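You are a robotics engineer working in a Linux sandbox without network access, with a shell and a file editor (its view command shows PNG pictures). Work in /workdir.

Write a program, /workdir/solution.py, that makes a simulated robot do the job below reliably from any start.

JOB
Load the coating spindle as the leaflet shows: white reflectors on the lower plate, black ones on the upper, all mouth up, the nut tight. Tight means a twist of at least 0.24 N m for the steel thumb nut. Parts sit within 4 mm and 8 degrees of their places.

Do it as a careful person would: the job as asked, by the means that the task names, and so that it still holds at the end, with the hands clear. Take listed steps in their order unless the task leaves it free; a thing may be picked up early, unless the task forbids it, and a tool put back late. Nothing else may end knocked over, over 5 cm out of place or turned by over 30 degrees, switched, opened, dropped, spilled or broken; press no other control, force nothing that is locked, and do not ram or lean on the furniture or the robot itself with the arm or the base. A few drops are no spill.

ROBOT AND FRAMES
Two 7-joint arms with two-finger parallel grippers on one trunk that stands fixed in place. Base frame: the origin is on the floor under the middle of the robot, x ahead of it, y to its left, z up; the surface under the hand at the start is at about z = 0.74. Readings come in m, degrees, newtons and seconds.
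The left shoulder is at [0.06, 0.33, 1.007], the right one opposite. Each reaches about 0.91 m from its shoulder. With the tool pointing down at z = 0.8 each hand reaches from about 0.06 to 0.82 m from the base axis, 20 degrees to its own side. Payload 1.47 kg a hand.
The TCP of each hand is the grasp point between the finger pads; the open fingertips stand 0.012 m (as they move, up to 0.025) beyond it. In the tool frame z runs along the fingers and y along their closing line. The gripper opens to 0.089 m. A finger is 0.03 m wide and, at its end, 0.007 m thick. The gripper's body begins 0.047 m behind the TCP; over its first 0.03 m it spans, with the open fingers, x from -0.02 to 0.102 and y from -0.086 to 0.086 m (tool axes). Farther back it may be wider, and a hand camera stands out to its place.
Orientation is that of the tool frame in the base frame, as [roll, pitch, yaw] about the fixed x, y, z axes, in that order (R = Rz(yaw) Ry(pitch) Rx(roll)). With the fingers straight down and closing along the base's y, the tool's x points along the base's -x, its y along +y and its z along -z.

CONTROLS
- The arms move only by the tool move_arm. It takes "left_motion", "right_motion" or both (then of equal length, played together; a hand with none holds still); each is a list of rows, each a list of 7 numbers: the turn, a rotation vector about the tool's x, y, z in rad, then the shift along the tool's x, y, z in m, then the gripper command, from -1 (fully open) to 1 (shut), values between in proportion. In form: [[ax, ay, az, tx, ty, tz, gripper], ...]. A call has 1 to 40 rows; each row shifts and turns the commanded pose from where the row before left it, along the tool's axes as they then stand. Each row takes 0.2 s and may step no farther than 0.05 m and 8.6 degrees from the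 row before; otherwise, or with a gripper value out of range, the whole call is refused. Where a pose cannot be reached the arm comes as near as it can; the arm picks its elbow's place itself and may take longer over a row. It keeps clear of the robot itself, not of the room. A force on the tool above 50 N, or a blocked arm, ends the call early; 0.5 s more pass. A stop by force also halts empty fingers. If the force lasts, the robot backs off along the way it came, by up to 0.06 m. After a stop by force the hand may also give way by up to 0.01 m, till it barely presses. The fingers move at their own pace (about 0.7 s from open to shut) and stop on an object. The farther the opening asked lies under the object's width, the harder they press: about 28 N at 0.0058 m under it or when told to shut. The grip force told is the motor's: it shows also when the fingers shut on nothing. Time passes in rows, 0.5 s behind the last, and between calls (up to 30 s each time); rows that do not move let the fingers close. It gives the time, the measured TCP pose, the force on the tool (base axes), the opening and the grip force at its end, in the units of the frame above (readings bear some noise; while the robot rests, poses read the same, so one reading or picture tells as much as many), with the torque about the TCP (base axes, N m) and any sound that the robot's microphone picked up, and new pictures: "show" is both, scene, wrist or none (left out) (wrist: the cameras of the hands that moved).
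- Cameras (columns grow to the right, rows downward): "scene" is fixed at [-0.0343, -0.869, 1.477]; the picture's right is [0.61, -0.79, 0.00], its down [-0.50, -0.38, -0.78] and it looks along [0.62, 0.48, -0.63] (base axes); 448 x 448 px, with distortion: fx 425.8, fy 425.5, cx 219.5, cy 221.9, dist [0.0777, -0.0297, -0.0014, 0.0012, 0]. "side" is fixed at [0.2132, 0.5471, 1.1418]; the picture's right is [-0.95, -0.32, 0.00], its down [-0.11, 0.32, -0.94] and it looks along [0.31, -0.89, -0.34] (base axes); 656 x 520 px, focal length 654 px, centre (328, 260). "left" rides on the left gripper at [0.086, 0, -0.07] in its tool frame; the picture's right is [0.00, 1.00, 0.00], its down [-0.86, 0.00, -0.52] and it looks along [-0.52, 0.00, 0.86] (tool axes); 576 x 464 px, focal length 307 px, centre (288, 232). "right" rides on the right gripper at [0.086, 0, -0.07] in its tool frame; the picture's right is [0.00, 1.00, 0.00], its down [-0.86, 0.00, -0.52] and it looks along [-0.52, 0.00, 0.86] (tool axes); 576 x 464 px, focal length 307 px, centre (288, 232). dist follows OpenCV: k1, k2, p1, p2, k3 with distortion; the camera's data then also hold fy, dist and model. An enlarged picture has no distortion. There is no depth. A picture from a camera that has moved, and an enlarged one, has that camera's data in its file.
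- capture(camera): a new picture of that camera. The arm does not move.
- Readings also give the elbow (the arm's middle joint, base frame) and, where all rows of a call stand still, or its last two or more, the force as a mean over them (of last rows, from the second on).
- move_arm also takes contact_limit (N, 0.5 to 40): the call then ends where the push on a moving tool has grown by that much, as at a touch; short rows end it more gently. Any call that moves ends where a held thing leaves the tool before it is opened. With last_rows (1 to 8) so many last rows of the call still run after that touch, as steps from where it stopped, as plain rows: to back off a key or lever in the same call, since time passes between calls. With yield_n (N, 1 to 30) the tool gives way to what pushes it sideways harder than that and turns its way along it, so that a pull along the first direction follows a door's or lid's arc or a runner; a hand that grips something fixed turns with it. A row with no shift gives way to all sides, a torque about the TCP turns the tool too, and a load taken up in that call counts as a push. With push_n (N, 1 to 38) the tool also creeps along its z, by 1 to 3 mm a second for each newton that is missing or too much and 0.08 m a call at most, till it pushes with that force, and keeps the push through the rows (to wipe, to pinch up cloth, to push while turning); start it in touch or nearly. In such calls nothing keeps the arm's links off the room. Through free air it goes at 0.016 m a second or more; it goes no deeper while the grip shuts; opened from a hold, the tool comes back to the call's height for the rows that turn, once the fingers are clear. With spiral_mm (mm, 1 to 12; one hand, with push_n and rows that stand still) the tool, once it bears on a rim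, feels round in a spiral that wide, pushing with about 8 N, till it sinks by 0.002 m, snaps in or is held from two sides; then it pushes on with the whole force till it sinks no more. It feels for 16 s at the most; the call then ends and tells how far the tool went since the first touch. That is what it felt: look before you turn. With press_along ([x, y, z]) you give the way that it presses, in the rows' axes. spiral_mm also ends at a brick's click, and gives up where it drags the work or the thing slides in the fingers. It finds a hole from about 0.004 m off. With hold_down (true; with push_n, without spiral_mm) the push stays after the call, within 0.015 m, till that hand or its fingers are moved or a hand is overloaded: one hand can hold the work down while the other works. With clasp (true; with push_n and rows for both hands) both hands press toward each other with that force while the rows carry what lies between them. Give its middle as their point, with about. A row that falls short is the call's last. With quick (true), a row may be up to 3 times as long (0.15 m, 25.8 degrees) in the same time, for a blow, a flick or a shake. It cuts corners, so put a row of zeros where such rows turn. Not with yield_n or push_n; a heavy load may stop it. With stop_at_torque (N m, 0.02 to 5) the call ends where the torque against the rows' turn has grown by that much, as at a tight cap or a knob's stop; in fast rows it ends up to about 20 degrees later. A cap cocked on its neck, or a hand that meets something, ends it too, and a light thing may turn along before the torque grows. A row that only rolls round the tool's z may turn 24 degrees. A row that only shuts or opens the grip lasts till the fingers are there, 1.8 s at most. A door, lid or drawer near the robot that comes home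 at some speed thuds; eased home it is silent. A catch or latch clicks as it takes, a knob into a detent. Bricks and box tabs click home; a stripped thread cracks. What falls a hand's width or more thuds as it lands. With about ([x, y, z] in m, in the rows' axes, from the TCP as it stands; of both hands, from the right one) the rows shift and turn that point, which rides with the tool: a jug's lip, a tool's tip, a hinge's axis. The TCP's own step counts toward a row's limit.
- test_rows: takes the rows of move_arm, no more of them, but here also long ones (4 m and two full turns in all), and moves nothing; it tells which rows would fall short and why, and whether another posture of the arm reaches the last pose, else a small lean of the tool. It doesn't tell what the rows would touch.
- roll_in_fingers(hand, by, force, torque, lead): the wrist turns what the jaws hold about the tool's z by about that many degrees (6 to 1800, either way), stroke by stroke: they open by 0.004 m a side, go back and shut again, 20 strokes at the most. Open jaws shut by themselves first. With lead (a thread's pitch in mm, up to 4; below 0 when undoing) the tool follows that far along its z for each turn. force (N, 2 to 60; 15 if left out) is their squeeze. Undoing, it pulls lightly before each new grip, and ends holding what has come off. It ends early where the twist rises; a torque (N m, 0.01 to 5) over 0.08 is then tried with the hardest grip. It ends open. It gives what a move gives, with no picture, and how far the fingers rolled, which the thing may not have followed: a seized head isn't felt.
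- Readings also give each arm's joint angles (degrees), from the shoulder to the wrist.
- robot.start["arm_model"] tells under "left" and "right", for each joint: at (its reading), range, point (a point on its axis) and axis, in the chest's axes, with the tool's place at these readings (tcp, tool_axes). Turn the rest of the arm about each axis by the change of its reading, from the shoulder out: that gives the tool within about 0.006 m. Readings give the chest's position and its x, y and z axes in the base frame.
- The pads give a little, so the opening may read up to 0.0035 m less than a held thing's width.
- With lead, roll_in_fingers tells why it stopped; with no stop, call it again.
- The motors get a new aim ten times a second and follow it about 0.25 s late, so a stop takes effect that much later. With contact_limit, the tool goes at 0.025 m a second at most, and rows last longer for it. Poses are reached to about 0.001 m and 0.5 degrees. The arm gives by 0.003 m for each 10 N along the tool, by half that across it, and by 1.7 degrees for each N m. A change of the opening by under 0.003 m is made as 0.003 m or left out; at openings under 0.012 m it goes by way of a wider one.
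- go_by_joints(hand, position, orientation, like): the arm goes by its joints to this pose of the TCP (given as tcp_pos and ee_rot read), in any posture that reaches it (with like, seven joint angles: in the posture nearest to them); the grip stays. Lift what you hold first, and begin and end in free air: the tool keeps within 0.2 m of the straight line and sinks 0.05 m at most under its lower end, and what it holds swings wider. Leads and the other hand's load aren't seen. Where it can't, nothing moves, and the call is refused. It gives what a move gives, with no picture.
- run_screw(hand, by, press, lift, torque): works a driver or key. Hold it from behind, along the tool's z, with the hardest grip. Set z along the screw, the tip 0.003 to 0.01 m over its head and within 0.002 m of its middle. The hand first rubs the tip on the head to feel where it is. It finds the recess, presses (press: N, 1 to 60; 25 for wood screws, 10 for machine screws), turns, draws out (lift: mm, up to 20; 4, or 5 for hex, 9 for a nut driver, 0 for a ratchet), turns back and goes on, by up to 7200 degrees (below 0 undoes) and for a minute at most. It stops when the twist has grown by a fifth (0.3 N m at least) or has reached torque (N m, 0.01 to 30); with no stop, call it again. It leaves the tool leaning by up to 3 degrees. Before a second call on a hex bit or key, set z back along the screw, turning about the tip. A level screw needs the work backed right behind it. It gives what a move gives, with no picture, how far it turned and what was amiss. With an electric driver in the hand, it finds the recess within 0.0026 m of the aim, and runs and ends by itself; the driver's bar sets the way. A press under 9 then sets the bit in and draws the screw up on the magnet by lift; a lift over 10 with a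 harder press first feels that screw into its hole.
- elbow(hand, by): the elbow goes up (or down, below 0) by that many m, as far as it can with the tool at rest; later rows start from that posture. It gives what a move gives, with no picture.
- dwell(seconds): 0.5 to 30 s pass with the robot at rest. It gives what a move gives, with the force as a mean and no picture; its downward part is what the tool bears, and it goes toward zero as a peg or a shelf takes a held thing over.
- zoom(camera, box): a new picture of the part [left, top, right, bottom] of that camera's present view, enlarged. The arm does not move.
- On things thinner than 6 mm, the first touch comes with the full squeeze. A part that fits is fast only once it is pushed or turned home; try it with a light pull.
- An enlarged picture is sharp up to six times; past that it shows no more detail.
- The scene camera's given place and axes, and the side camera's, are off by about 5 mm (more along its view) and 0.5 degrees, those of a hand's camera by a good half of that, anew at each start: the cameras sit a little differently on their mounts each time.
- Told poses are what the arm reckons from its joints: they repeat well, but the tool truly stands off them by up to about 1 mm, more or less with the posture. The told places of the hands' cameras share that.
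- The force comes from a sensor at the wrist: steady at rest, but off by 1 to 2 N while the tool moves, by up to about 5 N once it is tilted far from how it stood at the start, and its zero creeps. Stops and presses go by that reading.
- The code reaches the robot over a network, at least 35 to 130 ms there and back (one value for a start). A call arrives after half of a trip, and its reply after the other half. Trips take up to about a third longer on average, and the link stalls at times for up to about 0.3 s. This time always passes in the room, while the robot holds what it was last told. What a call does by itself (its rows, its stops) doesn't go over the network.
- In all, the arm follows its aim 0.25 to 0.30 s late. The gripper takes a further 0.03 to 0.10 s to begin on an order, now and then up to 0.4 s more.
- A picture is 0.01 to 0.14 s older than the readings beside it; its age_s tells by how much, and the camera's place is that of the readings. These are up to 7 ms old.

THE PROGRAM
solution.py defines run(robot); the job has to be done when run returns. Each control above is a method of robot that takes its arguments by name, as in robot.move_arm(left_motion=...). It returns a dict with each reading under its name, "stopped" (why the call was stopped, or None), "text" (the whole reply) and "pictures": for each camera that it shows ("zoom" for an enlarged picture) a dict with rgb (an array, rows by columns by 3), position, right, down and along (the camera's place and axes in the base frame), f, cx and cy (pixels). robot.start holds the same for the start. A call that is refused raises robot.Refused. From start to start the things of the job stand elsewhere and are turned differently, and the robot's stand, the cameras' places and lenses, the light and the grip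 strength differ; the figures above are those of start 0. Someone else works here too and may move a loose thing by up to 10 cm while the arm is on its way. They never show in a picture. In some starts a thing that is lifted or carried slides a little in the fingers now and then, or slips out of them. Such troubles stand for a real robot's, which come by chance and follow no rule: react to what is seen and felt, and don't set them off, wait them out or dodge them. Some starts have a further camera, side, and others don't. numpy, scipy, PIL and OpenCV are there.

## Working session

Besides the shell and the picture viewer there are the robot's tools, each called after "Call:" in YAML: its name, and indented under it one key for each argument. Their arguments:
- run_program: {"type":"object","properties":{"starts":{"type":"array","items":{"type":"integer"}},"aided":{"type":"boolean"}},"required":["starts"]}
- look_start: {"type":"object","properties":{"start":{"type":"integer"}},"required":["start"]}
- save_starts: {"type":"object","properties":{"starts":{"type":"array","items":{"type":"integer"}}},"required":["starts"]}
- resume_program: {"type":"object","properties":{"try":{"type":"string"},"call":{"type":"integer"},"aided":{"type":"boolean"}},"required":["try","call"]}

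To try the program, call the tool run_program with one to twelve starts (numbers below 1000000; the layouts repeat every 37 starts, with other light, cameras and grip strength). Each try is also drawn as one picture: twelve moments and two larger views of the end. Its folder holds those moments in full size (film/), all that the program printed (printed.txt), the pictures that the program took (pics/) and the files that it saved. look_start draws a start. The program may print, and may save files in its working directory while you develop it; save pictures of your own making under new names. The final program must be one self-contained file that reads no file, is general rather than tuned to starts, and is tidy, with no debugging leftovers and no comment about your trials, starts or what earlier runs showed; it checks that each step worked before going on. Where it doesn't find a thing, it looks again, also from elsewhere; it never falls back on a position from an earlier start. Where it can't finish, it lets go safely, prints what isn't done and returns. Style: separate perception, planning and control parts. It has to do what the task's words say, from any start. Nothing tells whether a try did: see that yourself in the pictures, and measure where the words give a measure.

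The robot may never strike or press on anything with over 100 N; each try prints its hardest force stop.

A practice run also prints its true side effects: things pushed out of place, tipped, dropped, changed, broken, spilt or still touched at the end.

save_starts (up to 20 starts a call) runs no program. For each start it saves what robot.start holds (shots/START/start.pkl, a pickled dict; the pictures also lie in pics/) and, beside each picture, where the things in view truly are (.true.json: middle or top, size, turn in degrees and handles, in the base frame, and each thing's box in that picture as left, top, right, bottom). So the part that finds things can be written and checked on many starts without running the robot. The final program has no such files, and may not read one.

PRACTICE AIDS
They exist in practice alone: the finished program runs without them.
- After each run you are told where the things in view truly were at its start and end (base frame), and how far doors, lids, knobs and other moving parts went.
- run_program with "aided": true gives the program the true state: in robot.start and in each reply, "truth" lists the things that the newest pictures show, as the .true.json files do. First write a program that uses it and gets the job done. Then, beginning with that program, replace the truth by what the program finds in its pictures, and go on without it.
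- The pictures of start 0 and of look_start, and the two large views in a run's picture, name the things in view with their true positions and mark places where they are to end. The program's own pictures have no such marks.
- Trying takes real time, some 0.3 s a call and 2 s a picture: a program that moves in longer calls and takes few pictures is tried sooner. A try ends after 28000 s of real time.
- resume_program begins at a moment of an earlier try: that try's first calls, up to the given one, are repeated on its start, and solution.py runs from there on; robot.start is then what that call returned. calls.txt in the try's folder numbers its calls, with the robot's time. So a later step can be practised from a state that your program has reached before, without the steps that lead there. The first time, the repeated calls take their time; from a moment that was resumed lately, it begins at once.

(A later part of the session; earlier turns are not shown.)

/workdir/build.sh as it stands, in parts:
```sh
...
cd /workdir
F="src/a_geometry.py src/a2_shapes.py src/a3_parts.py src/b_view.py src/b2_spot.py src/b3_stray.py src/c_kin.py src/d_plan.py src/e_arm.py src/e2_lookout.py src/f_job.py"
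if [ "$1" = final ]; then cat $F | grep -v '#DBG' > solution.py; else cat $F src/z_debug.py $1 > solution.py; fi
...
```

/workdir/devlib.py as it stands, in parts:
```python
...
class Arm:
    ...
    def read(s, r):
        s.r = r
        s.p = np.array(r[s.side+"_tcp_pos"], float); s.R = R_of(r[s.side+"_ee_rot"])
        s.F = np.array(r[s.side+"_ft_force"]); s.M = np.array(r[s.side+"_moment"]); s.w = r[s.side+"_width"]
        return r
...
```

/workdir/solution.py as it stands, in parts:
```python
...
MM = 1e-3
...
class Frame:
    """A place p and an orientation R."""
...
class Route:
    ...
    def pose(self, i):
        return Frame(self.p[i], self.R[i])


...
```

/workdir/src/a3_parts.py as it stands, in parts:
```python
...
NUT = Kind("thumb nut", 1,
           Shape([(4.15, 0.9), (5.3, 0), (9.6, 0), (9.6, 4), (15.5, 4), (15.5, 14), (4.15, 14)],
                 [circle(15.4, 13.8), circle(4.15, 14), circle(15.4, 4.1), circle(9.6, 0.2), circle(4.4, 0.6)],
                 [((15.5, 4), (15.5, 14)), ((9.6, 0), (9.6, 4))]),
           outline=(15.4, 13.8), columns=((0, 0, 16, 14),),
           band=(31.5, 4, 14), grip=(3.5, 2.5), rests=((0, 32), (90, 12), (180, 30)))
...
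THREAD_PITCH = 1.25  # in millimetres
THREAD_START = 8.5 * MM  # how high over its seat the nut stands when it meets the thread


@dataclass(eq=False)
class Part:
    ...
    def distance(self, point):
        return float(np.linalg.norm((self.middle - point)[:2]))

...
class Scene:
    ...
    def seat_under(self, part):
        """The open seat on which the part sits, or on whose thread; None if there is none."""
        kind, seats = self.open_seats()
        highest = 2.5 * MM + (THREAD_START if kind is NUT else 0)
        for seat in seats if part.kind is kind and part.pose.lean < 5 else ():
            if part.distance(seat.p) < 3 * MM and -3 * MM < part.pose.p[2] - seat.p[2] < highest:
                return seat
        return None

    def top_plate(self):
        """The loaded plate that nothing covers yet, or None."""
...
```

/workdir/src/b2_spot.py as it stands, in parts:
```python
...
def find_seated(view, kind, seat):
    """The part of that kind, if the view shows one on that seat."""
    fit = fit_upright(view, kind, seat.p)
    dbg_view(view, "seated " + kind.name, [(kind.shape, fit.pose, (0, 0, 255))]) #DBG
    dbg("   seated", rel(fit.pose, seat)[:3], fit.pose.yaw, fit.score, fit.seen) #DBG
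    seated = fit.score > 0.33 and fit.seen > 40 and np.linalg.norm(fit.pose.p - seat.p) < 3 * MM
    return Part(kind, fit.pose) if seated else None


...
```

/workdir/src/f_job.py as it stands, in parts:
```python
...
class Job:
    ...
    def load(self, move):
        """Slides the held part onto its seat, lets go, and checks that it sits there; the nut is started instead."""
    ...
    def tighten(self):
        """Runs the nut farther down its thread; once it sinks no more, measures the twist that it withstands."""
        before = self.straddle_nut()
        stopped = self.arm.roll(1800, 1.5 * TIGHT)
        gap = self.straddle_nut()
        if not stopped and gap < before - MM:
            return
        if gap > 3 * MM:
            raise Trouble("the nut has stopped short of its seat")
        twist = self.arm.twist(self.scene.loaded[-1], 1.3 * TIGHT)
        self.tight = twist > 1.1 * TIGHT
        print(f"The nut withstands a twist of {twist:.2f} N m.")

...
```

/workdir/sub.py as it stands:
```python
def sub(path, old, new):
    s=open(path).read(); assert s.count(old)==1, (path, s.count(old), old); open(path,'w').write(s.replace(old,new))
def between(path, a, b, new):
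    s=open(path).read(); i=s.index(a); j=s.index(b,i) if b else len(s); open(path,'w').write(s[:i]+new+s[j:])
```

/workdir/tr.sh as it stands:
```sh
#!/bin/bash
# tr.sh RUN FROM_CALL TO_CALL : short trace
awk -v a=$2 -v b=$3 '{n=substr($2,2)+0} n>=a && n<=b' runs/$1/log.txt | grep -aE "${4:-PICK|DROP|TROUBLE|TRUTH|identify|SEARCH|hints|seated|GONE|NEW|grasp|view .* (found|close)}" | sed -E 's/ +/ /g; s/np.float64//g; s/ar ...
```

Call:
run_program:
  starts: [47,63]
  aided: true

```text
start 47: the program ran to its end; ended at 806 s after 457 calls; force stops 0; side effects: none; picture: runs/029_start47/film.png
truly, at the start (base frame, m): tier plate middle [0.677, -0.166, 0.753], turned -88.0 degrees; brass spacer middle [0.402, -0.181, 0.751], turned -93.0 degrees; white raw reflector middle [0.495, -0.25, 0.756], turned 61.0 degrees; white raw reflector middle [0.31, -0.121, 0.756], turned 28.0 degrees; white raw reflector middle [0.497, -0.444, 0.756], turned -166.0 degrees; white raw reflector middle [0.411, -0.251, 0.756], turned 98.0 degrees; tier plate middle [0.689, -0.513, 0.753], turned -85.0 degrees; brass spacer middle [0.566, -0.461, 0.751], turned -47.0 degrees; black raw reflector middle [0.523, -0.701, 0.756], turned -99.0 degrees; black raw reflector middle [0.368, -0.453, 0.756], turned 101.0 degrees; black raw reflector middle [0.73, -0.343, 0.756], turned -137.0 degrees; black raw reflector middle [0.527, -0.557, 0.756], turned 146.0 degrees; shield disc middle [0.481, -0.151, 0.747], turned 179.0 degrees; lot ring middle [0.63, 0.113, 0.745], turned -21.0 degrees; steel thumb nut middle [0.692, -0.001, 0.747], turned -55.0 degrees; coating spindle middle [0.61, -0.34, 0.815], turned -90.0 degrees
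truly, at the end (base frame, m): tier plate middle [0.61, -0.34, 0.769], turned -180.0 degrees; brass spacer middle [0.61, -0.34, 0.843], turned -117.0 degrees; white raw reflector middle [0.649, -0.3, 0.785], turned 64.0 degrees; white raw reflector middle [0.571, -0.379, 0.785], turned 7.0 degrees; white raw reflector middle [0.65, -0.379, 0.785], turned -168.0 degrees; white raw reflector middle [0.57, -0.301, 0.785], turned 54.0 degrees; tier plate middle [0.609, -0.34, 0.818], turned -90.0 degrees; brass spacer middle [0.61, -0.339, 0.794], turned 163.0 degrees; black raw reflector middle [0.57, -0.379, 0.834], turned -64.0 degrees; black raw reflector middle [0.571, -0.3, 0.834], turned 126.0 degrees; black raw reflector middle [0.649, -0.301, 0.834], turned -131.0 degrees; black raw reflector middle [0.649, -0.38, 0.834], turned 149.0 degrees; shield disc middle [0.61, -0.34, 0.861], turned 158.0 degrees; lot ring middle [0.609, -0.34, 0.873], turned -62.0 degrees; steel thumb nut middle [0.61, -0.34, 0.885], turned -107.0 degrees; coating spindle middle [0.61, -0.34, 0.815], turned -90.0 degrees
Setback: the fingers missed the tier plate.
The nut withstands a twist of 0.31 N m.
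The spindle is loaded and the nut is tight.

start 63: the program ran to its end; ended at 1182 s after 683 calls; force stops 0; side effects: none; picture: runs/029_start63/film.png
truly, at the start (base frame, m): tier plate middle [0.677, -0.247, 0.753], turned -95.0 degrees; brass spacer middle [0.523, -0.682, 0.751], turned 35.0 degrees; white raw reflector middle [0.73, -0.464, 0.756], turned -82.0 degrees; white raw reflector middle [0.361, -0.114, 0.756], turned 106.0 degrees; white raw reflector middle [0.541, -0.221, 0.756], turned -35.0 degrees; white raw reflector middle [0.455, -0.32, 0.756], turned 64.0 degrees; tier plate middle [0.649, -0.628, 0.753], turned -73.0 degrees; brass spacer middle [0.708, -0.369, 0.751], turned 100.0 degrees; black raw reflector middle [0.477, -0.563, 0.756], turned -29.0 degrees; black raw reflector middle [0.443, -0.662, 0.756], turned -179.0 degrees; black raw reflector middle [0.487, -0.462, 0.756], turned -37.0 degrees; black raw reflector middle [0.604, -0.798, 0.756], turned -176.0 degrees; shield disc middle [0.59, -0.03, 0.747], turned -110.0 degrees; lot ring middle [0.319, -0.285, 0.745], turned 167.0 degrees; steel thumb nut middle [0.712, -0.073, 0.747], turned -76.0 degrees; coating spindle middle [0.61, -0.44, 0.815], turned -90.0 degrees
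truly, at the end (base frame, m): tier plate middle [0.61, -0.44, 0.818], turned -89.0 degrees; brass spacer middle [0.61, -0.44, 0.843], turned 63.0 degrees; white raw reflector middle [0.569, -0.401, 0.785], turned -77.0 degrees; white raw reflector middle [0.572, -0.481, 0.785], turned 92.0 degrees; white raw reflector middle [0.65, -0.478, 0.785], turned -58.0 degrees; white raw reflector middle [0.648, -0.399, 0.785], turned 91.0 degrees; tier plate middle [0.61, -0.44, 0.769], turned -89.0 degrees; brass spacer middle [0.61, -0.44, 0.794], turned 116.0 degrees; black raw reflector middle [0.65, -0.4, 0.834], turned -3.0 degrees; black raw reflector middle [0.571, -0.4, 0.834], turned -148.0 degrees; black raw reflector middle [0.651, -0.478, 0.834], turned -86.0 degrees; black raw reflector middle [0.571, -0.479, 0.834], turned -141.0 degrees; shield disc middle [0.61, -0.441, 0.861], turned -146.0 degrees; lot ring middle [0.61, -0.441, 0.873], turned 6.0 degrees; steel thumb nut middle [0.61, -0.44, 0.885], turned -138.0 degrees; coating spindle middle [0.61, -0.44, 0.815], turned -90.0 degrees
Setback: the white reflector isn't seen on its seat.
Setback: the white reflector isn't seen on its seat.
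Setback: the white reflector isn't seen on its seat.
Setback: the white reflector isn't seen on its seat.
A white reflector isn't seen on its peg any more.
Setback: the thumb nut sits askew in the fingers.
The nut withstands a twist of 0.42 N m.
The spindle is loaded and the nut is tight.
```

```bash
cd /workdir; for s in 47 63; do echo "== $s"; grep -aE "MISAIM|FELT|TROUBLE|descend|TEXT.*(spiral|felt|sank|went)|seated " runs/029_start$s/log.txt | grep -av "view " | grep -aE -A2 "MISAIM|FELT|TROUBLE" | sed -E 's/ +/ /g' | cut -c1-150 | head -75; done
```

```text
== 47
 87.5 #42 TROUBLE the fingers missed the tier plate
 107.7 #54 descend [ 0.52 0.25 -0.26] [0.2, 0.3, 0.4] 0.10 40.00
 121.0 #66 MISAIM tier plate 1
 124.5 #67 descend [-1.31 -1.59 78.55] [-2.0, -0.8, -2.3] 21.50 26.00
 125.7 #68 descend [-1.11 -1.59 77.45] [-2.4, -1.2, -1.6] 21.60 26.00
--
 133.6 #78 MISAIM tier plate 2
 136.3 #79 descend [-0.28 0.16 98.16] [-1.2, 0.5, -1.7] 21.60 25.50
 138.4 #80 descend [-1.08 -1.34 71.46] [-2.5, -0.2, -1.1] 21.70 25.50
--
 155.8 #82 FELT [ -2.1 0. -74.1 0.14 -1.57 -0.07]
 156.7 #83 descend [ 1.1 0.1 -2.24] [0.0, 0.2, -1.8] 22.00 26.00
 159.4 #86 seated [ 0.49 0.02 -0. ] 0.04 0.57 273
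--
 188.8 #104 MISAIM brass spacer 1
 191.9 #105 descend [-0.05 -0.88 63.32] [-0.3, -0.4, -0.5] 21.20 23.70
 193.1 #106 descend [ 0.25 -1.18 62.82] [-0.8, -1.7, 1.0] 21.10 23.70
 199.5 #114 MISAIM brass spacer 2
 202.6 #115 descend [ 0.03 -1.4 61.79] [-2.3, -1.9, 1.6] 21.20 23.70
 203.8 #116 descend [-0.17 -2.1 60.59] [0.3, -2.3, 0.2] 20.80 23.70
--
 233.4 #138 MISAIM white reflector 1
 234.7 #139 descend [ 0.43 -0.25 -0.92] [-0.1, -0.1, 2.3] 21.20 50.80
 237.1 #142 seated [-1.91 1.77 0. ] -0.53 0.60 227
--
 342.2 #224 MISAIM tier plate 1
 346.0 #225 descend [-0.66 -1.63 24.06] [-2.5, -2.1, -0.7] 21.50 26.00
 347.9 #226 descend [-0.86 -1.83 -0.94] [-2.8, -2.2, -0.3] 20.90 26.00
--
 398.3 #267 MISAIM black reflector 1
 399.5 #268 descend [ 0.83 0.1 -1.74] [0.0, 0.7, 1.5] 21.10 50.40
 401.9 #271 seated [-0.73 -1.68 0. ] -1.12 0.54 227
--
 502.0 #351 MISAIM shield disc 1
 503.2 #352 descend [-0.04 -0.05 35.65] [0.1, 0.4, 0.0] 21.70 26.00
 504.4 #353 descend [ 0.66 -0.15 35.25] [0.1, 0.0, -0.9] 21.40 26.00
 509.6 #360 MISAIM shield disc 2
 511.0 #361 descend [ 0.74 0.07 35.37] [0.2, 0.4, -0.1] 21.10 26.00
 512.2 #362 descend [ 1.14 -0.03 35.37] [-0.4, 0.4, 0.1] 21.30 26.00
--
 519.0 #363 FELT [ -0.3 -2.4 -36.6 -0.3 -0.8 -0.21]
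 519.9 #364 descend [ 0.2 0. -1.23] [-0.5, 0.0, 1.9] 21.20 25.50
 522.2 #367 seated [ 0.1 -0.69 0. ] 0.44 0.63 151
--
 538.8 #381 MISAIM lot ring 1
 540.6 #382 descend [ 1.4 -0. 9.63] [2.9, -0.8, -0.7] 21.80 34.00
 541.9 #383 descend [1.4 0.1 0.33] [2.3, 0.3, 3.1] 21.30 34.00
--
 563.9 #399 MISAIM thumb nut 1
 564.9 #400 descend [0.25 1.43 1.93] [-2.4, 1.7, 4.5] 21.20 31.50
 565.8 #401 descend [0.35 1.53 1.83] [-2.3, 1.8, 4.3] 21.50 31.50
 571.9 #409 MISAIM thumb nut 2
 573.2 #410 descend [-0.15 1.61 2.28] [0.6, 0.8, -0.3] 21.30 31.50
 574.4 #411 descend [0.05 1.41 2.38] [1.0, 1.8, 0.1] 21.00 31.50
--
 577.6 #412 FELT [-0.1 1.8 -6.4 -0. -0.2 -0.1]
 579.3 #413 descend [ 0. 0. -3.22] [-0.1, 0.2, -0.9] 20.10 30.80
== 63
 96.9 #53 MISAIM tier plate 1
 98.1 #54 descend [ 0.7 -0.15 135.19] [1.3, -0.1, 0.0] 16.30 26.00
 99.2 #55 descend [ 0.4 0.05 135.19] [1.5, -0.3, 0.1] 16.10 26.00
 105.4 #65 MISAIM tier plate 2
 106.5 #66 descend [ -0.12 0.23 134.23] [-0.1, 0.1, -0.8] 16.60 26.00
 107.6 #67 descend [ -0.32 0.33 134.03] [0.3, -0.2, -0.8] 16.00 26.00
--
 116.6 #68 FELT [ -1.9 0.6 -80.2 -0.16 -0.69 -0.13]
 119.6 #69 descend [0.2 0.3 1.43] [-0.6, -0.2, 3.2] 16.50 26.00
 122.6 #72 seated [1.02 0.35 0. ] 0.71 0.42 244
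--
 145.2 #89 MISAIM brass spacer 1
 150.6 #90 descend [-0.57 -1.54 1.24] [1.3, -3.0, 0.9] 17.00 23.70
 152.8 #93 seated [-0.24 0.91 -0. ] -4.01 0.45 120
--
 174.7 #111 MISAIM white reflector 1
 175.9 #112 descend [ 0.58 -0.6 9.74] [0.2, -0.2, 0.0] 15.80 49.90
 177.1 #113 descend [0.98 0.2 8.44] [-0.1, 0.2, 0.5] 15.70 49.90
--
 184.9 #122 MISAIM white reflector 2
 186.1 #123 descend [0.51 0.13 9.55] [0.4, -0.4, 0.4] 16.00 49.90
 187.2 #124 descend [1.01 0.03 9.35] [-0.1, -0.1, 0.5] 15.70 49.90
--
 191.0 #125 FELT [ 1.6 -0.7 -8.4 -0.24 0.14 -0.2 ]
 191.8 #126 descend [ 0.6 -0.6 0.45] [-0.8, 0.3, 4.4] 15.70 49.90
 194.4 #129 seated [-3.46 -1.11 0. ] -7.40 0.40 228
 194.4 #129 TROUBLE the white reflector isn't seen on its seat
 268.5 #161 descend [ 0.24 0.22 -0.03] [0.1, -0.3, -0.2] 0.10 66.30
 279.3 #168 descend [1.09 0.15 1.43] [-0.1, -0.6, 0.8] 16.30 52.00
--
 333.6 #201 TROUBLE the white reflector isn't seen on its seat
 407.2 #233 descend [-0.47 0.05 -0.52] [0.2, 0.1, -0.2] 0.10 65.50
 415.8 #239 descend [0.15 0.34 2.49] [-0.1, 0.3, -0.1] 16.20 50.70
--
 466.6 #275 TROUBLE the white reflector isn't seen on its seat
 536.3 #306 descend [ 0.41 -0.66 -0.07] [0.0, 0.4, -0.4] 0.10 65.50
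 548.7 #316 descend [ 0.99 -0.4 1.17] [1.1, 0.1, 3.7] 16.20 50.40
--
 550.9 #319 TROUBLE the white reflector isn't seen on its seat
 562.4 #328 seated [-2.32 -2.02 0. ] -5.75 0.57 229
 562.4 #328 seated [-2.39 0.75 0. ] -5.51 0.58 232
--
 664.9 #394 TROUBLE off peg white reflector
 664.9 #394 seated [-1.74 -0.47 0. ] -8.06 0.55 231
 664.9 #394 seated [-2.03 1.43 0. ] 3.33 0.58 231
--
 732.1 #429 MISAIM tier plate 1
 735.7 #430 descend [-0.79 -1.18 25.88] [0.1, -2.2, -2.8] 18.30 26.00
 737.8 #431 descend [-0.69 -1.48 0.38] [-0.2, -2.1, -2.4] 17.40 26.00
--
 799.9 #485 MISAIM black reflector 1
 801.1 #486 descend [ 0.52 -0.09 7.77] [0.6, 0.8, -0.9] 16.60 51.50
 802.1 #487 descend [1.32 0.91 0.47] [2.1, 2.0, 2.8] 16.70 51.50
--
 892.9 #566 MISAIM shield disc 1
 894.1 #567 descend [ 0.75 -0.24 37.35] [0.4, 0.6, -0.8] 16.10 25.20
 895.2 #568 descend [ 0.75 -0.14 37.35] [0.3, 0.7, -0.4] 15.60 25.20
 900.1 #575 MISAIM shield disc 2
 901.3 #576 descend [ 0.44 0.24 37.76] [0.3, 0.8, -1.0] 16.30 25.20
 902.4 #577 descend [ 1.04 -0.06 37.86] [0.3, 0.5, -1.1] 16.30 25.20
--
 910.2 #578 FELT [ 0.6 -2.6 -36.4 -0.12 -0.08 0.1 ]
 911.0 #579 descend [ 0.1 -0.1 1.46] [-1.1, 0.9, 3.8] 16.10 25.20
 913.6 #582 seated [-0.75 -0.44 0. ] -2.03 0.53 151
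--
 934.2 #597 MISAIM lot ring 1
 935.2 #598 descend [-0.35 0.09 23.16] [0.7, 0.2, -1.1] 16.20 33.50
 937.0 #599 descend [1.05 0.39 0.96] [1.9, 1.5, 2.6] 15.30 32.80
--
 955.8 #615 MISAIM thumb nut 1
 957.0 #616 descend [-0.26 0.37 3.9 ] [0.8, -0.1, -1.3] 14.40 30.70
 958.0 #617 descend [1.24 0.87 1.5 ] [1.2, 1.8, 2.4] 15.20 30.70
--
 961.5 #625 TROUBLE the thumb nut sits askew in the fingers
 970.0 #630 descend [ 0.24 -0.23 0.81] [0.6, 0.4, -0.9] 14.10 30.70
```

```bash
cd /workdir && ./tr.sh 029_start63 60 400 "PICK|TROUBLE|TRUTH (tier|coat)|identify|SEARCH|   seated|plate yaw|   mark|   held" | cut -c1-150 | head -70; python3 - <<'E'
import pickle,glob
last=None
for f in sorted(glob.glob('/workdir/runs/029_start63/v*.pkl'))[10:130]:
    d=pickle.load(open(f,'rb'))
    r=[(t['name'][:5],t['centre'],t['yaw']) for t in d['truth'] or [] if ('spindle' in t['name'] or 'tier' in t['name']) and abs(t['centre'][1]+.44)<.02]
    if r and r!=last and len(r)>1: print(f[-8:],r); last=r
E
```

```text
 101.7 #61 held [-0.14 -0.63 -0.76 0.32 -1.52 0.2 ] world [ 0.49 0.67 0.55 1.57 -0.03 0.05] 0.38 218
 106.5 #66 TRUTH tier plate [ 612. -441. 903.] yaw -90.00 tilt 0 
 116.6 #68 TRUTH tier plate [ 610. -440. 822.] yaw -89.00 tilt 1 
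 119.6 #69 TRUTH tier plate [ 610. -440. 770.] yaw -89.00 tilt 1 
 122.6 #72 seated [1.02 0.35 0. ] 0.71 0.42 244
 122.6 #72 PICK brass spacer [ 708.28 -368.54 740. ] lean 0.00 [-60. 35. 0.] [-45. 35. 0.] loads True 9.29
 141.9 #86 held [ 1.26 -0.21 -0.79 -0. 0.17 -0. ] world [ 0.56 -0.27 1.37 -0.12 -0.12 -0. ] 0.59 96
 152.8 #93 seated [-0.24 0.91 -0. ] -4.01 0.45 120
 152.8 #93 PICK white r. [ 729.98 -464.14 740. ] lean 0.00 [-10. -0. 0.] [15. -0. 0.] loads True 1.70
 171.6 #105 held [0.11 0.01 0.17 0.26 0.22 0. ] world [ 0.11 0.02 -0.17 0.31 -0.15 0. ] 0.33 173
 171.6 #107 held [ 1.13 0.33 -1.83 -0.13 -0.38 -0. ] world [ 1.17 -0.02 1.83 -0.23 0.33 -0. ] 0.50 173
 171.6 #108 mark [-2.21 -0.46 0. 0. 0. 0. ] 0.55 61
 182.1 #118 held [-0.62 0.61 -1.03 -2.18 0.46 -0.01] world [-0.45 -0.75 1.02 -1.98 -1.01 -0.01] 0.51 163
 182.1 #119 mark [-2.86 -0.72 0. -0. 0. -0.04] 0.56 62
 194.4 #129 seated [-3.46 -1.11 0. ] -7.40 0.40 228
 194.4 #129 TROUBLE the white r. isn't seen on its seat
 205.3 #137 plate yaw 0.71 [-0. -0. 0.]
 205.3 #137 SEARCH ['white r.']
 243.2 #155 identify [ 649.7 -399.53 803. ] ('white r.', ([ 647. , -398.41, 787.45]), 0, -102, (0.53))
 243.2 #155 PICK white r. [ 647.03 -398.3 770.95] lean 0.38 [1.37 0.09 0.37] [-40. -0. 0.] loads False 0.02
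 292.7 #178 plate yaw 1.46 [-0.53 0.51 0. ]
 310.1 #184 identify [ 359.03 -563.84 756.5 ] ('white r.', ([ 361.04, -564.6 , 760.15]), 2, -9, (0.65))
 310.1 #184 PICK white r. [ 453.62 -319.96 740. ] lean 0.00 [ 0. -0. 0.] [15. -0. 0.] loads True 1.70
 327.6 #194 held [ 0.78 0.22 -1.07 -0.13 -0.47 -0. ] world [ 0.81 -0. 1.07 -0.24 0.42 -0. ] 0.50 180
 327.6 #195 mark [-3.2 -0.41 0. 0. 0. 0.41] 0.57 62
 333.6 #201 seated [-3.96 -0.48 0. ] 0.91 0.42 228
 333.6 #201 TROUBLE the white r. isn't seen on its seat
 344.8 #209 plate yaw 1.46 [0. 0. 0.]
 344.8 #209 SEARCH ['white r.']
 383.1 #227 identify [ 649.7 -399.53 803. ] ('white r.', ([ 646.3 , -398.32, 788.3 ]), 1, 141, (0.54))
 383.1 #227 PICK white r. [ 646.52 -398.49 771.8 ] lean 0.97 [ 0.58 -4.25 -0.62] [ 0. -5. 0.] loads False 0.02
 428.1 #249 plate yaw 2.21 [-0.54 0.51 0. ]
 443.0 #255 identify [ 470.52 -322.69 756.5 ] ('white r.', ([ 470.97, -323.59, 757.89]), 2, -80, (0.59))
 443.0 #255 PICK white r. [ 470.91 -324.1 740. ] lean 0.00 [ 0. -0. 0.] [15. -0. 0.] loads True 1.70
 459.7 #265 held [ 0.54 -0.49 0.05 0.27 0.38 -0. ] world [ 0.4 0.61 -0.06 0.36 -0.3 0. ] 0.34 174
 459.7 #267 held [ 1.06 -0.23 -1.68 -0.09 -0.45 -0. ] world [ 0.96 0.5 1.68 -0.21 0.41 -0. ] 0.50 173
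 459.7 #268 mark [-3.24 -0.5 0. -0. 0. 0.06] 0.57 62
 466.6 #275 seated [-3.21 -1.15 0. ] -5.46 0.42 228
 466.6 #275 TROUBLE the white r. isn't seen on its seat
 478.2 #283 plate yaw 2.21 [0. 0. 0.]
 478.2 #283 SEARCH ['white r.']
 515.3 #301 identify [ 649.7 -399.53 803. ] ('white r.', ([ 646.18, -398.2 , 787.95]), 1, 150, (0.55))
 515.3 #301 PICK white r. [ 541.25 -222.37 740. ] lean 0.00 [15. -0. 0.] [-10. -0. 0.] loads True 1.56
 545.5 #312 held [ 1.8 0.67 -1.76 0.1 -0.27 0. ] world [ 1.66 -0.97 1.76 0.14 0.25 -0. ] 0.51 172
 545.5 #313 mark [-2.54 0.77 0. -0. 0. 1.86] 0.62 61
 550.9 #319 seated [-3.59 0.54 0. ] -5.13 0.42 229
 550.9 #319 TROUBLE the white r. isn't seen on its seat
 562.4 #328 plate yaw 2.21 [0. 0. 0.]
 562.4 #328 seated [-2.32 -2.02 0. ] -5.75 0.57 229
 562.4 #328 seated [-2.39 0.75 0. ] -5.51 0.58 232
 562.4 #328 seated [-1.54 -0.14 0. ] 0.71 0.55 231
 562.4 #328 SEARCH ['white r.']
 597.5 #346 identify [ 649.7 -399.53 803. ] ('white r.', ([ 649.33, -477.7 , 787.59]), 2, 106, (0.53))
 597.5 #346 PICK white r. [ 360.64 -564.21 740. ] lean 0.00 [-40. -0. 0.] [-15. -0. 0.] loads True 1.58
 625.6 #356 held [-0.2 0.04 0.72 0.14 0.04 0. ] world [-0.2 0.01 -0.72 0.12 -0.08 -0. ] 0.41 175
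 625.6 #358 held [ 1.25 0.15 -1.67 0.12 -0.33 0. ] world [ 1.17 -0.47 1.67 0.2 0.28 0. ] 0.51 175
 625.6 #359 mark [-1.31 0.31 0. 0. 0. 0.12] 0.54 62
 633.5 #367 seated [-2.2 0.48 0. ] 4.71 0.45 228
 633.5 #367 PICK white r. [ 359.17 -115.3 740. ] lean 0.00 [35. -0. 0.] [20. -0. 0.] loads True 1.82
 647.0 #376 held [-0.08 -0.14 0.22 0.16 0.23 0. ] world [-0.12 0.1 -0.22 0.23 -0.16 -0. ] 0.37 167
 647.0 #378 held [ 0.66 0.5 -1.96 -0.06 -0.49 0. ] world [ 0.79 -0.24 1.96 -0.22 0.44 -0. ] 0.50 171
 647.0 #379 mark [-2.11 0.37 0. -0. 0. -0.04] 0.51 61
 653.7 #386 seated [-2.37 0.01 -0. ] 0.29 0.48 227
 664.9 #394 plate yaw 2.21 [0. 0. 0.]
 664.9 #394 seated [-2.09 -1.8 0. ] -7.15 0.54 229
 664.9 #394 seated [-2.45 0.64 0. ] 5.03 0.57 230
 664.9 #394 seated [-1.58 -0.67 0. ] -0.90 0.56 231
 664.9 #394 seated [-2.8 -1.17 0. ] -2.08 0.54 231
 664.9 #394 seated [-2.87 1.4 0. ] -5.24 0.61 230
 664.9 #394 seated [-2.03 0.14 0. ] -5.01 0.54 231
v022.pkl [('tier ', [0.61, -0.439, 0.92], -91.0), ('coati', [0.61, -0.44, 0.815], -90.0)]
v023.pkl [('tier ', [0.61, -0.44, 0.919], -91.0), ('coati', [0.61, -0.44, 0.815], -90.0)]
v024.pkl [('tier ', [0.61, -0.441, 0.919], -90.0), ('coati', [0.61, -0.44, 0.815], -90.0)]
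v025.pkl [('tier ', [0.61, -0.44, 0.919], -90.0), ('coati', [0.61, -0.44, 0.815], -90.0)]
v026.pkl [('tier ', [0.61, -0.44, 0.769], -89.0), ('coati', [0.61, -0.44, 0.815], -90.0)]
v050.pkl [('tier ', [0.61, -0.44, 0.769], -88.0), ('coati', [0.61, -0.44, 0.815], -90.0)]
v074.pkl [('tier ', [0.61, -0.44, 0.769], -87.0), ('coati', [0.61, -0.44, 0.815], -90.0)]
v085.pkl [('tier ', [0.61, -0.44, 0.769], -88.0), ('coati', [0.61, -0.44, 0.815], -90.0)]
v128.pkl [('tier ', [0.61, -0.44, 0.769], -89.0), ('coati', [0.61, -0.44, 0.815], -90.0)]
```

```bash
cd /workdir && cat > t_bias.py <<'E'
import re,glob,sys,numpy as np
np.set_printoptions(precision=2,suppress=True,linewidth=200)
num=lambda s:[float(x) for x in re.findall(r'-?\d+\.?\d*',s)]
for d in sorted(glob.glob(f'runs/{sys.argv[1]}_start*')):
    L=open(d+'/log.txt',errors='ignore').read().split('\n')
    mount=[num(l.split('mount')[1]) for l in L if '   mount' in l][-1]
    seat=[];held=[];mark=[];nut=[];first=[]
    for i,l in enumerate(L):
        if '   seated [' in l and 'reflector' in L[i-1]:
            v=num(l.split('seated')[1]); seat.append(np.hypot(*v[:2]))
        if '   held [' in l and 'reflector' in L[i-1]:
            v=num(l.split('held')[1])
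            if v[12]>0.45: held.append(v[:3])
        if '   mark [' in l: mark.append(num(l.split('mark')[1])[:2])
        if '   nut [' in l: nut.append(num(l.split('nut')[1])[2])
    print(d[-7:],'mount',np.array(mount[:6]),'seat max %.1f med %.1f'%(max(seat),np.median(seat)),'held',np.median(held,0),'mark',np.median(mark,0),'nut',nut[-1:] )
E
python3 t_bias.py 028; python3 t_bias.py 029; grep -aE "   mount|^.{14}shaft|shaft \[" runs/029_start63/log.txt | cut -c1-170
```

```text
start47 mount [ 0.16  0.28 -6.49 -0.12 -0.13 -0.29] seat max 2.3 med 1.0 held [-0.6  -0.17  0.64] mark [-0.26 -0.64] nut [-0.33]
start48 mount [ 3.23 -0.05 -0.54  0.05  0.21  0.03] seat max 2.6 med 0.9 held [-0.12 -0.21 -0.06] mark [-0.27 -0.06] nut [-0.38]
start51 mount [ 2.35 -1.75  3.8   0.23 -0.15 -0.08] seat max 3.2 med 1.1 held [ 0.46  0.3  -1.01] mark [-0.21  0.01] nut [0.62]
start52 mount [ 1.85  1.06  1.34  0.14  0.12 -0.05] seat max 1.9 med 1.1 held [-0.36  0.38  0.23] mark [0.04 0.23] nut [-0.45]
start55 mount [-1.46  0.81  0.35 -0.04 -0.23 -0.09] seat max 2.2 med 0.9 held [ 0.36 -0.02 -0.34] mark [-0.53 -0.17] nut [0.08]
start60 mount [ 0.55 -2.37 -2.9  -0.05 -0.39 -0.31] seat max 1.9 med 0.9 held [-0.22 -0.03  0.01] mark [-0.33 -0.11] nut [-0.03]
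start61 mount [-0.95 -4.36 -1.33 -0.17  0.08  0.28] seat max 2.3 med 1.1 held [ 0.35 -0.37 -0.43] mark [-0.4  -0.25] nut [0.21]
start63 mount [-3.47  1.47 -0.22  0.15 -0.12  0.24] seat max 3.3 med 1.7 held [ 0.77 -0.15 -1.09] mark [-0.98  0.56] nut [1.09]
start65 mount [-1.45  2.03  5.84  0.02 -0.03  0.17] seat max 3.2 med 0.9 held [0.16 0.03 0.09] mark [-0.48 -0.1 ] nut [-0.01]
start67 mount [ 0.59 -0.52 -2.4   0.06 -0.03 -0.18] seat max 1.9 med 0.9 held [ 0.26 -0.15 -0.04] mark [-0.52  0.01] nut [0.09]
start69 mount [-0.54  1.47  4.35 -0.06  0.06  0.07] seat max 3.5 med 1.9 held [ 0.65  0.11 -1.22] mark [-0.8   0.04] nut [1.26]
start70 mount [ 0.26 -0.71  0.16 -0.11  0.07  0.04] seat max 1.8 med 1.1 held [ 0.04  0.23 -0.1 ] mark [-0.55 -0.05] nut [0.32]
start47 mount [ 0.33  0.17 -6.38 -0.14 -0.16 -0.24] seat max 2.6 med 1.1 held [-0.48 -0.01  0.73] mark [-0.08 -0.17] nut [-0.76]
start63 mount [-3.54  1.91 -0.53  0.17 -0.13  0.23] seat max 4.0 med 1.8 held [ 0.9   0.22 -1.67] mark [-1.33  0.31] nut [1.91]
  24.9 #16    mount [-3.71  2.45  1.87] [ 0.22 -0.11  0.2 ] spindle [ 605.6  -442.94  740.  ]
  44.2 #19 shaft [3.37 1.76 0.58 0.   0.   0.27] 0.50 yaw 0.38
  44.2 #19    mount [-3.63  1.81 -0.  ] [ 0.17 -0.09  0.29] spindle [ 609.39 -439.39  740.  ]
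  48.2 #22 shaft [-0.43  0.32  0.98 -0.   -0.   -0.36] 0.55 yaw -0.25
  48.2 #22    mount [-3.21  1.91 -0.35] [ 0.19 -0.17  0.24] spindle [ 609.65 -439.32  740.  ]
  52.2 #25 shaft [-0.38  0.32  1.02 -0.    0.   -0.35] 0.55 yaw -0.24
  52.2 #25    mount [-3.44  1.81 -0.35] [ 0.17 -0.13  0.24] spindle [ 609.55 -439.24  740.  ]
  55.3 #28 shaft [-0.15 -0.35  0.32 -0.   -0.   -0.55] 0.46 yaw -0.44
  55.3 #28    mount [-3.54  1.91 -0.53] [ 0.17 -0.13  0.23] spindle [ 609.53 -439.35  740.  ]
```

```bash
cd /workdir && ./tr.sh 029_start47 28 58 "." | grep -av "leg \|travel" | cut -c1-170 | head -40
```

```text
 55.3 #28 view 15 survey
 55.3 #28 NEW white r. [ 311.26 -120.93 740. ] 0.44 []
 55.3 #28 hints [(0.3, ([ 651., -299.])), (0.23, ([ 418., -196.])), (0.21, ([ 338., -149.])), (0.2, ([ 522., -276.])), (0.19, ([ 778., -386.])), (0.15, ([ 442., -274.]))]
 55.3 #28 hints [(0.3, ([ 651., -299.])), (0.23, ([ 418., -196.])), (0.21, ([ 338., -149.])), (0.2, ([ 522., -276.])), (0.19, ([ 778., -386.])), (0.15, ([ 442., -274.]))]
 63.9 #29 TRUTH folded blue shorts [544. 518. 764.] yaw -89.00 tilt 0 
 63.9 #30 view 16 close
 70.1 #32 view 17 close
 73.1 #34 view 18 close
 73.1 #34 stray white r. 0.82 [ 311.05 -120.19 756.62] 0.44 -152.54 0.73
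 73.1 #34 stray white r. 0.50 [ 298.27 -128.01 760.11] 57.53 26.97 0.26
 73.1 #34 stray white r. 0.50 [ 303.56 -130.36 759.4 ] 55.47 51.59 0.31
 73.1 #34 stray white r. 0.50 [ 303.1 -128.11 758.85] 58.65 38.42 0.31
 73.1 #34 stray white r. 0.48 [ 300.68 -116.45 758.04] 60.38 -26.07 0.32
 73.1 #34 stray white r. 0.48 [ 298.16 -118.01 755.95] 59.13 -11.98 0.28
 73.1 #34 stray white r. 0.48 [ 303.53 -114.4 760.28] 57.70 -38.63 0.32
 73.1 #34 stray white r. 0.48 [ 303.92 -133.65 759.63] 58.39 62.44 0.28
 73.1 #34 identify [ 311.26 -120.93 756.5 ] ('white r.', ([ 311.05, -120.19, 756.62]), 0, -153, (0.78))
 73.1 #34 view 19 found
 73.1 #34 PICK tier plate [ 690.3 -511.11 740. ] lean 0.00 [-50. 35. 0.] [34.41 35. 0. ] loads True 9.23
 79.7 #37 view 20 pick tier plate
 79.7 #37 seen [-0.02 -0.58 -0. 0. 0. 0.26] 0.64
 83.9 #39 TRUTH tier plate [ 636. -548. 753.] yaw -84.00 tilt 0 
 83.9 #39 descend [ 0.04 0.61 -0.06] [-0.2, 0.4, 0.4] 0.10 40.50
 85.2 #40 grasp tier plate w 19.10 0.00 [-0.2, 0.3, 0.4]
 87.5 #42 TROUBLE the fingers missed the tier plate
 90.4 #45 view 21 close
 94.5 #47 view 22 close
 97.1 #49 view 23 close
 97.1 #49 stray tier plate 0.49 [ 637.4 -546.88 753.78] 0.07 40.27 0.74
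 97.1 #49 stray tier plate 0.13 [ 646.5 -490.99 756.6 ] 150.43 -134.75 0.10
 97.1 #49 stray tier plate 0.12 [ 647.05 -487.59 756.92] 156.06 -178.80 0.10
 97.1 #49 stray tier plate 0.12 [ 650.14 -488.44 759.39] 22.84 10.17 0.11
 97.1 #49 stray tier plate 0.12 [ 646.31 -487.13 758.56] 160.44 -121.66 0.10
 97.1 #49 stray tier plate 0.11 [ 647.95 -486.9 758.4 ] 23.11 46.23 0.12
 97.1 #49 stray tier plate 0.11 [ 646.06 -472.68 772.02] 21.83 -37.68 0.10
 97.1 #49 stray tier plate 0.11 [ 644.93 -481.2 769.7 ] 8.67 125.52 0.09
 97.1 #49 identify [ 690.28 -511.69 753.5 ] ('tier plate', ([ 637.4 , -546.88, 753.78]), 0, 40, (0.61))
 97.1 #49 view 24 found
 97.1 #49 PICK tier plate [ 677.17 -165.08 740. ] lean 0.00 [50. 35. 0.] [-42.44 35. 0. ] loads True 9.28
 103.5 #52 view 25 pick tier plate
```

```bash
cd /workdir && python3 - <<'E'
from sub import *
sub('src/a3_parts.py','''THREAD_START = 8.5 * MM  # how high over its seat the nut stands when it meets the thread
''','''THREAD_START = 8.5 * MM  # how high over its seat the nut stands when it meets the thread
SEEN_ON_SEAT = 4.5 * MM  # how far off its seat a seated part may appear, given the camera's and the arm's errors
''')
between('src/a3_parts.py','        highest = 2.5 * MM','        return None\n\n    def top_plate','''        highest = SEEN_ON_SEAT + (THREAD_START if kind is NUT else 0)
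        for seat in seats if part.kind is kind and part.pose.lean < 5 else ():
            if part.distance(seat.p) < SEEN_ON_SEAT and -SEEN_ON_SEAT < part.pose.p[2] - seat.p[2] < highest:
                return seat
''')
sub('src/b2_spot.py','''np.linalg.norm(fit.pose.p - seat.p) < 3 * MM
    return Part(kind, fit.pose) if seated else None''','''np.linalg.norm(fit.pose.p - seat.p) < SEEN_ON_SEAT
    return Part(kind, Frame(seat.p, fit.pose.R)) if seated else None''')
sub('src/f_job.py','if gap > 3 * MM:','if gap > 0.4 * THREAD_START:')
E
./build.sh final; awk 'length>120{print FNR": "$0}' solution.py; python3 unused.py; grep -n "dbg\|DBG\|truth\|open(" solution.py; rm -rf src_v5; cp -r src src_v5
```

```text
2093 solution.py
```

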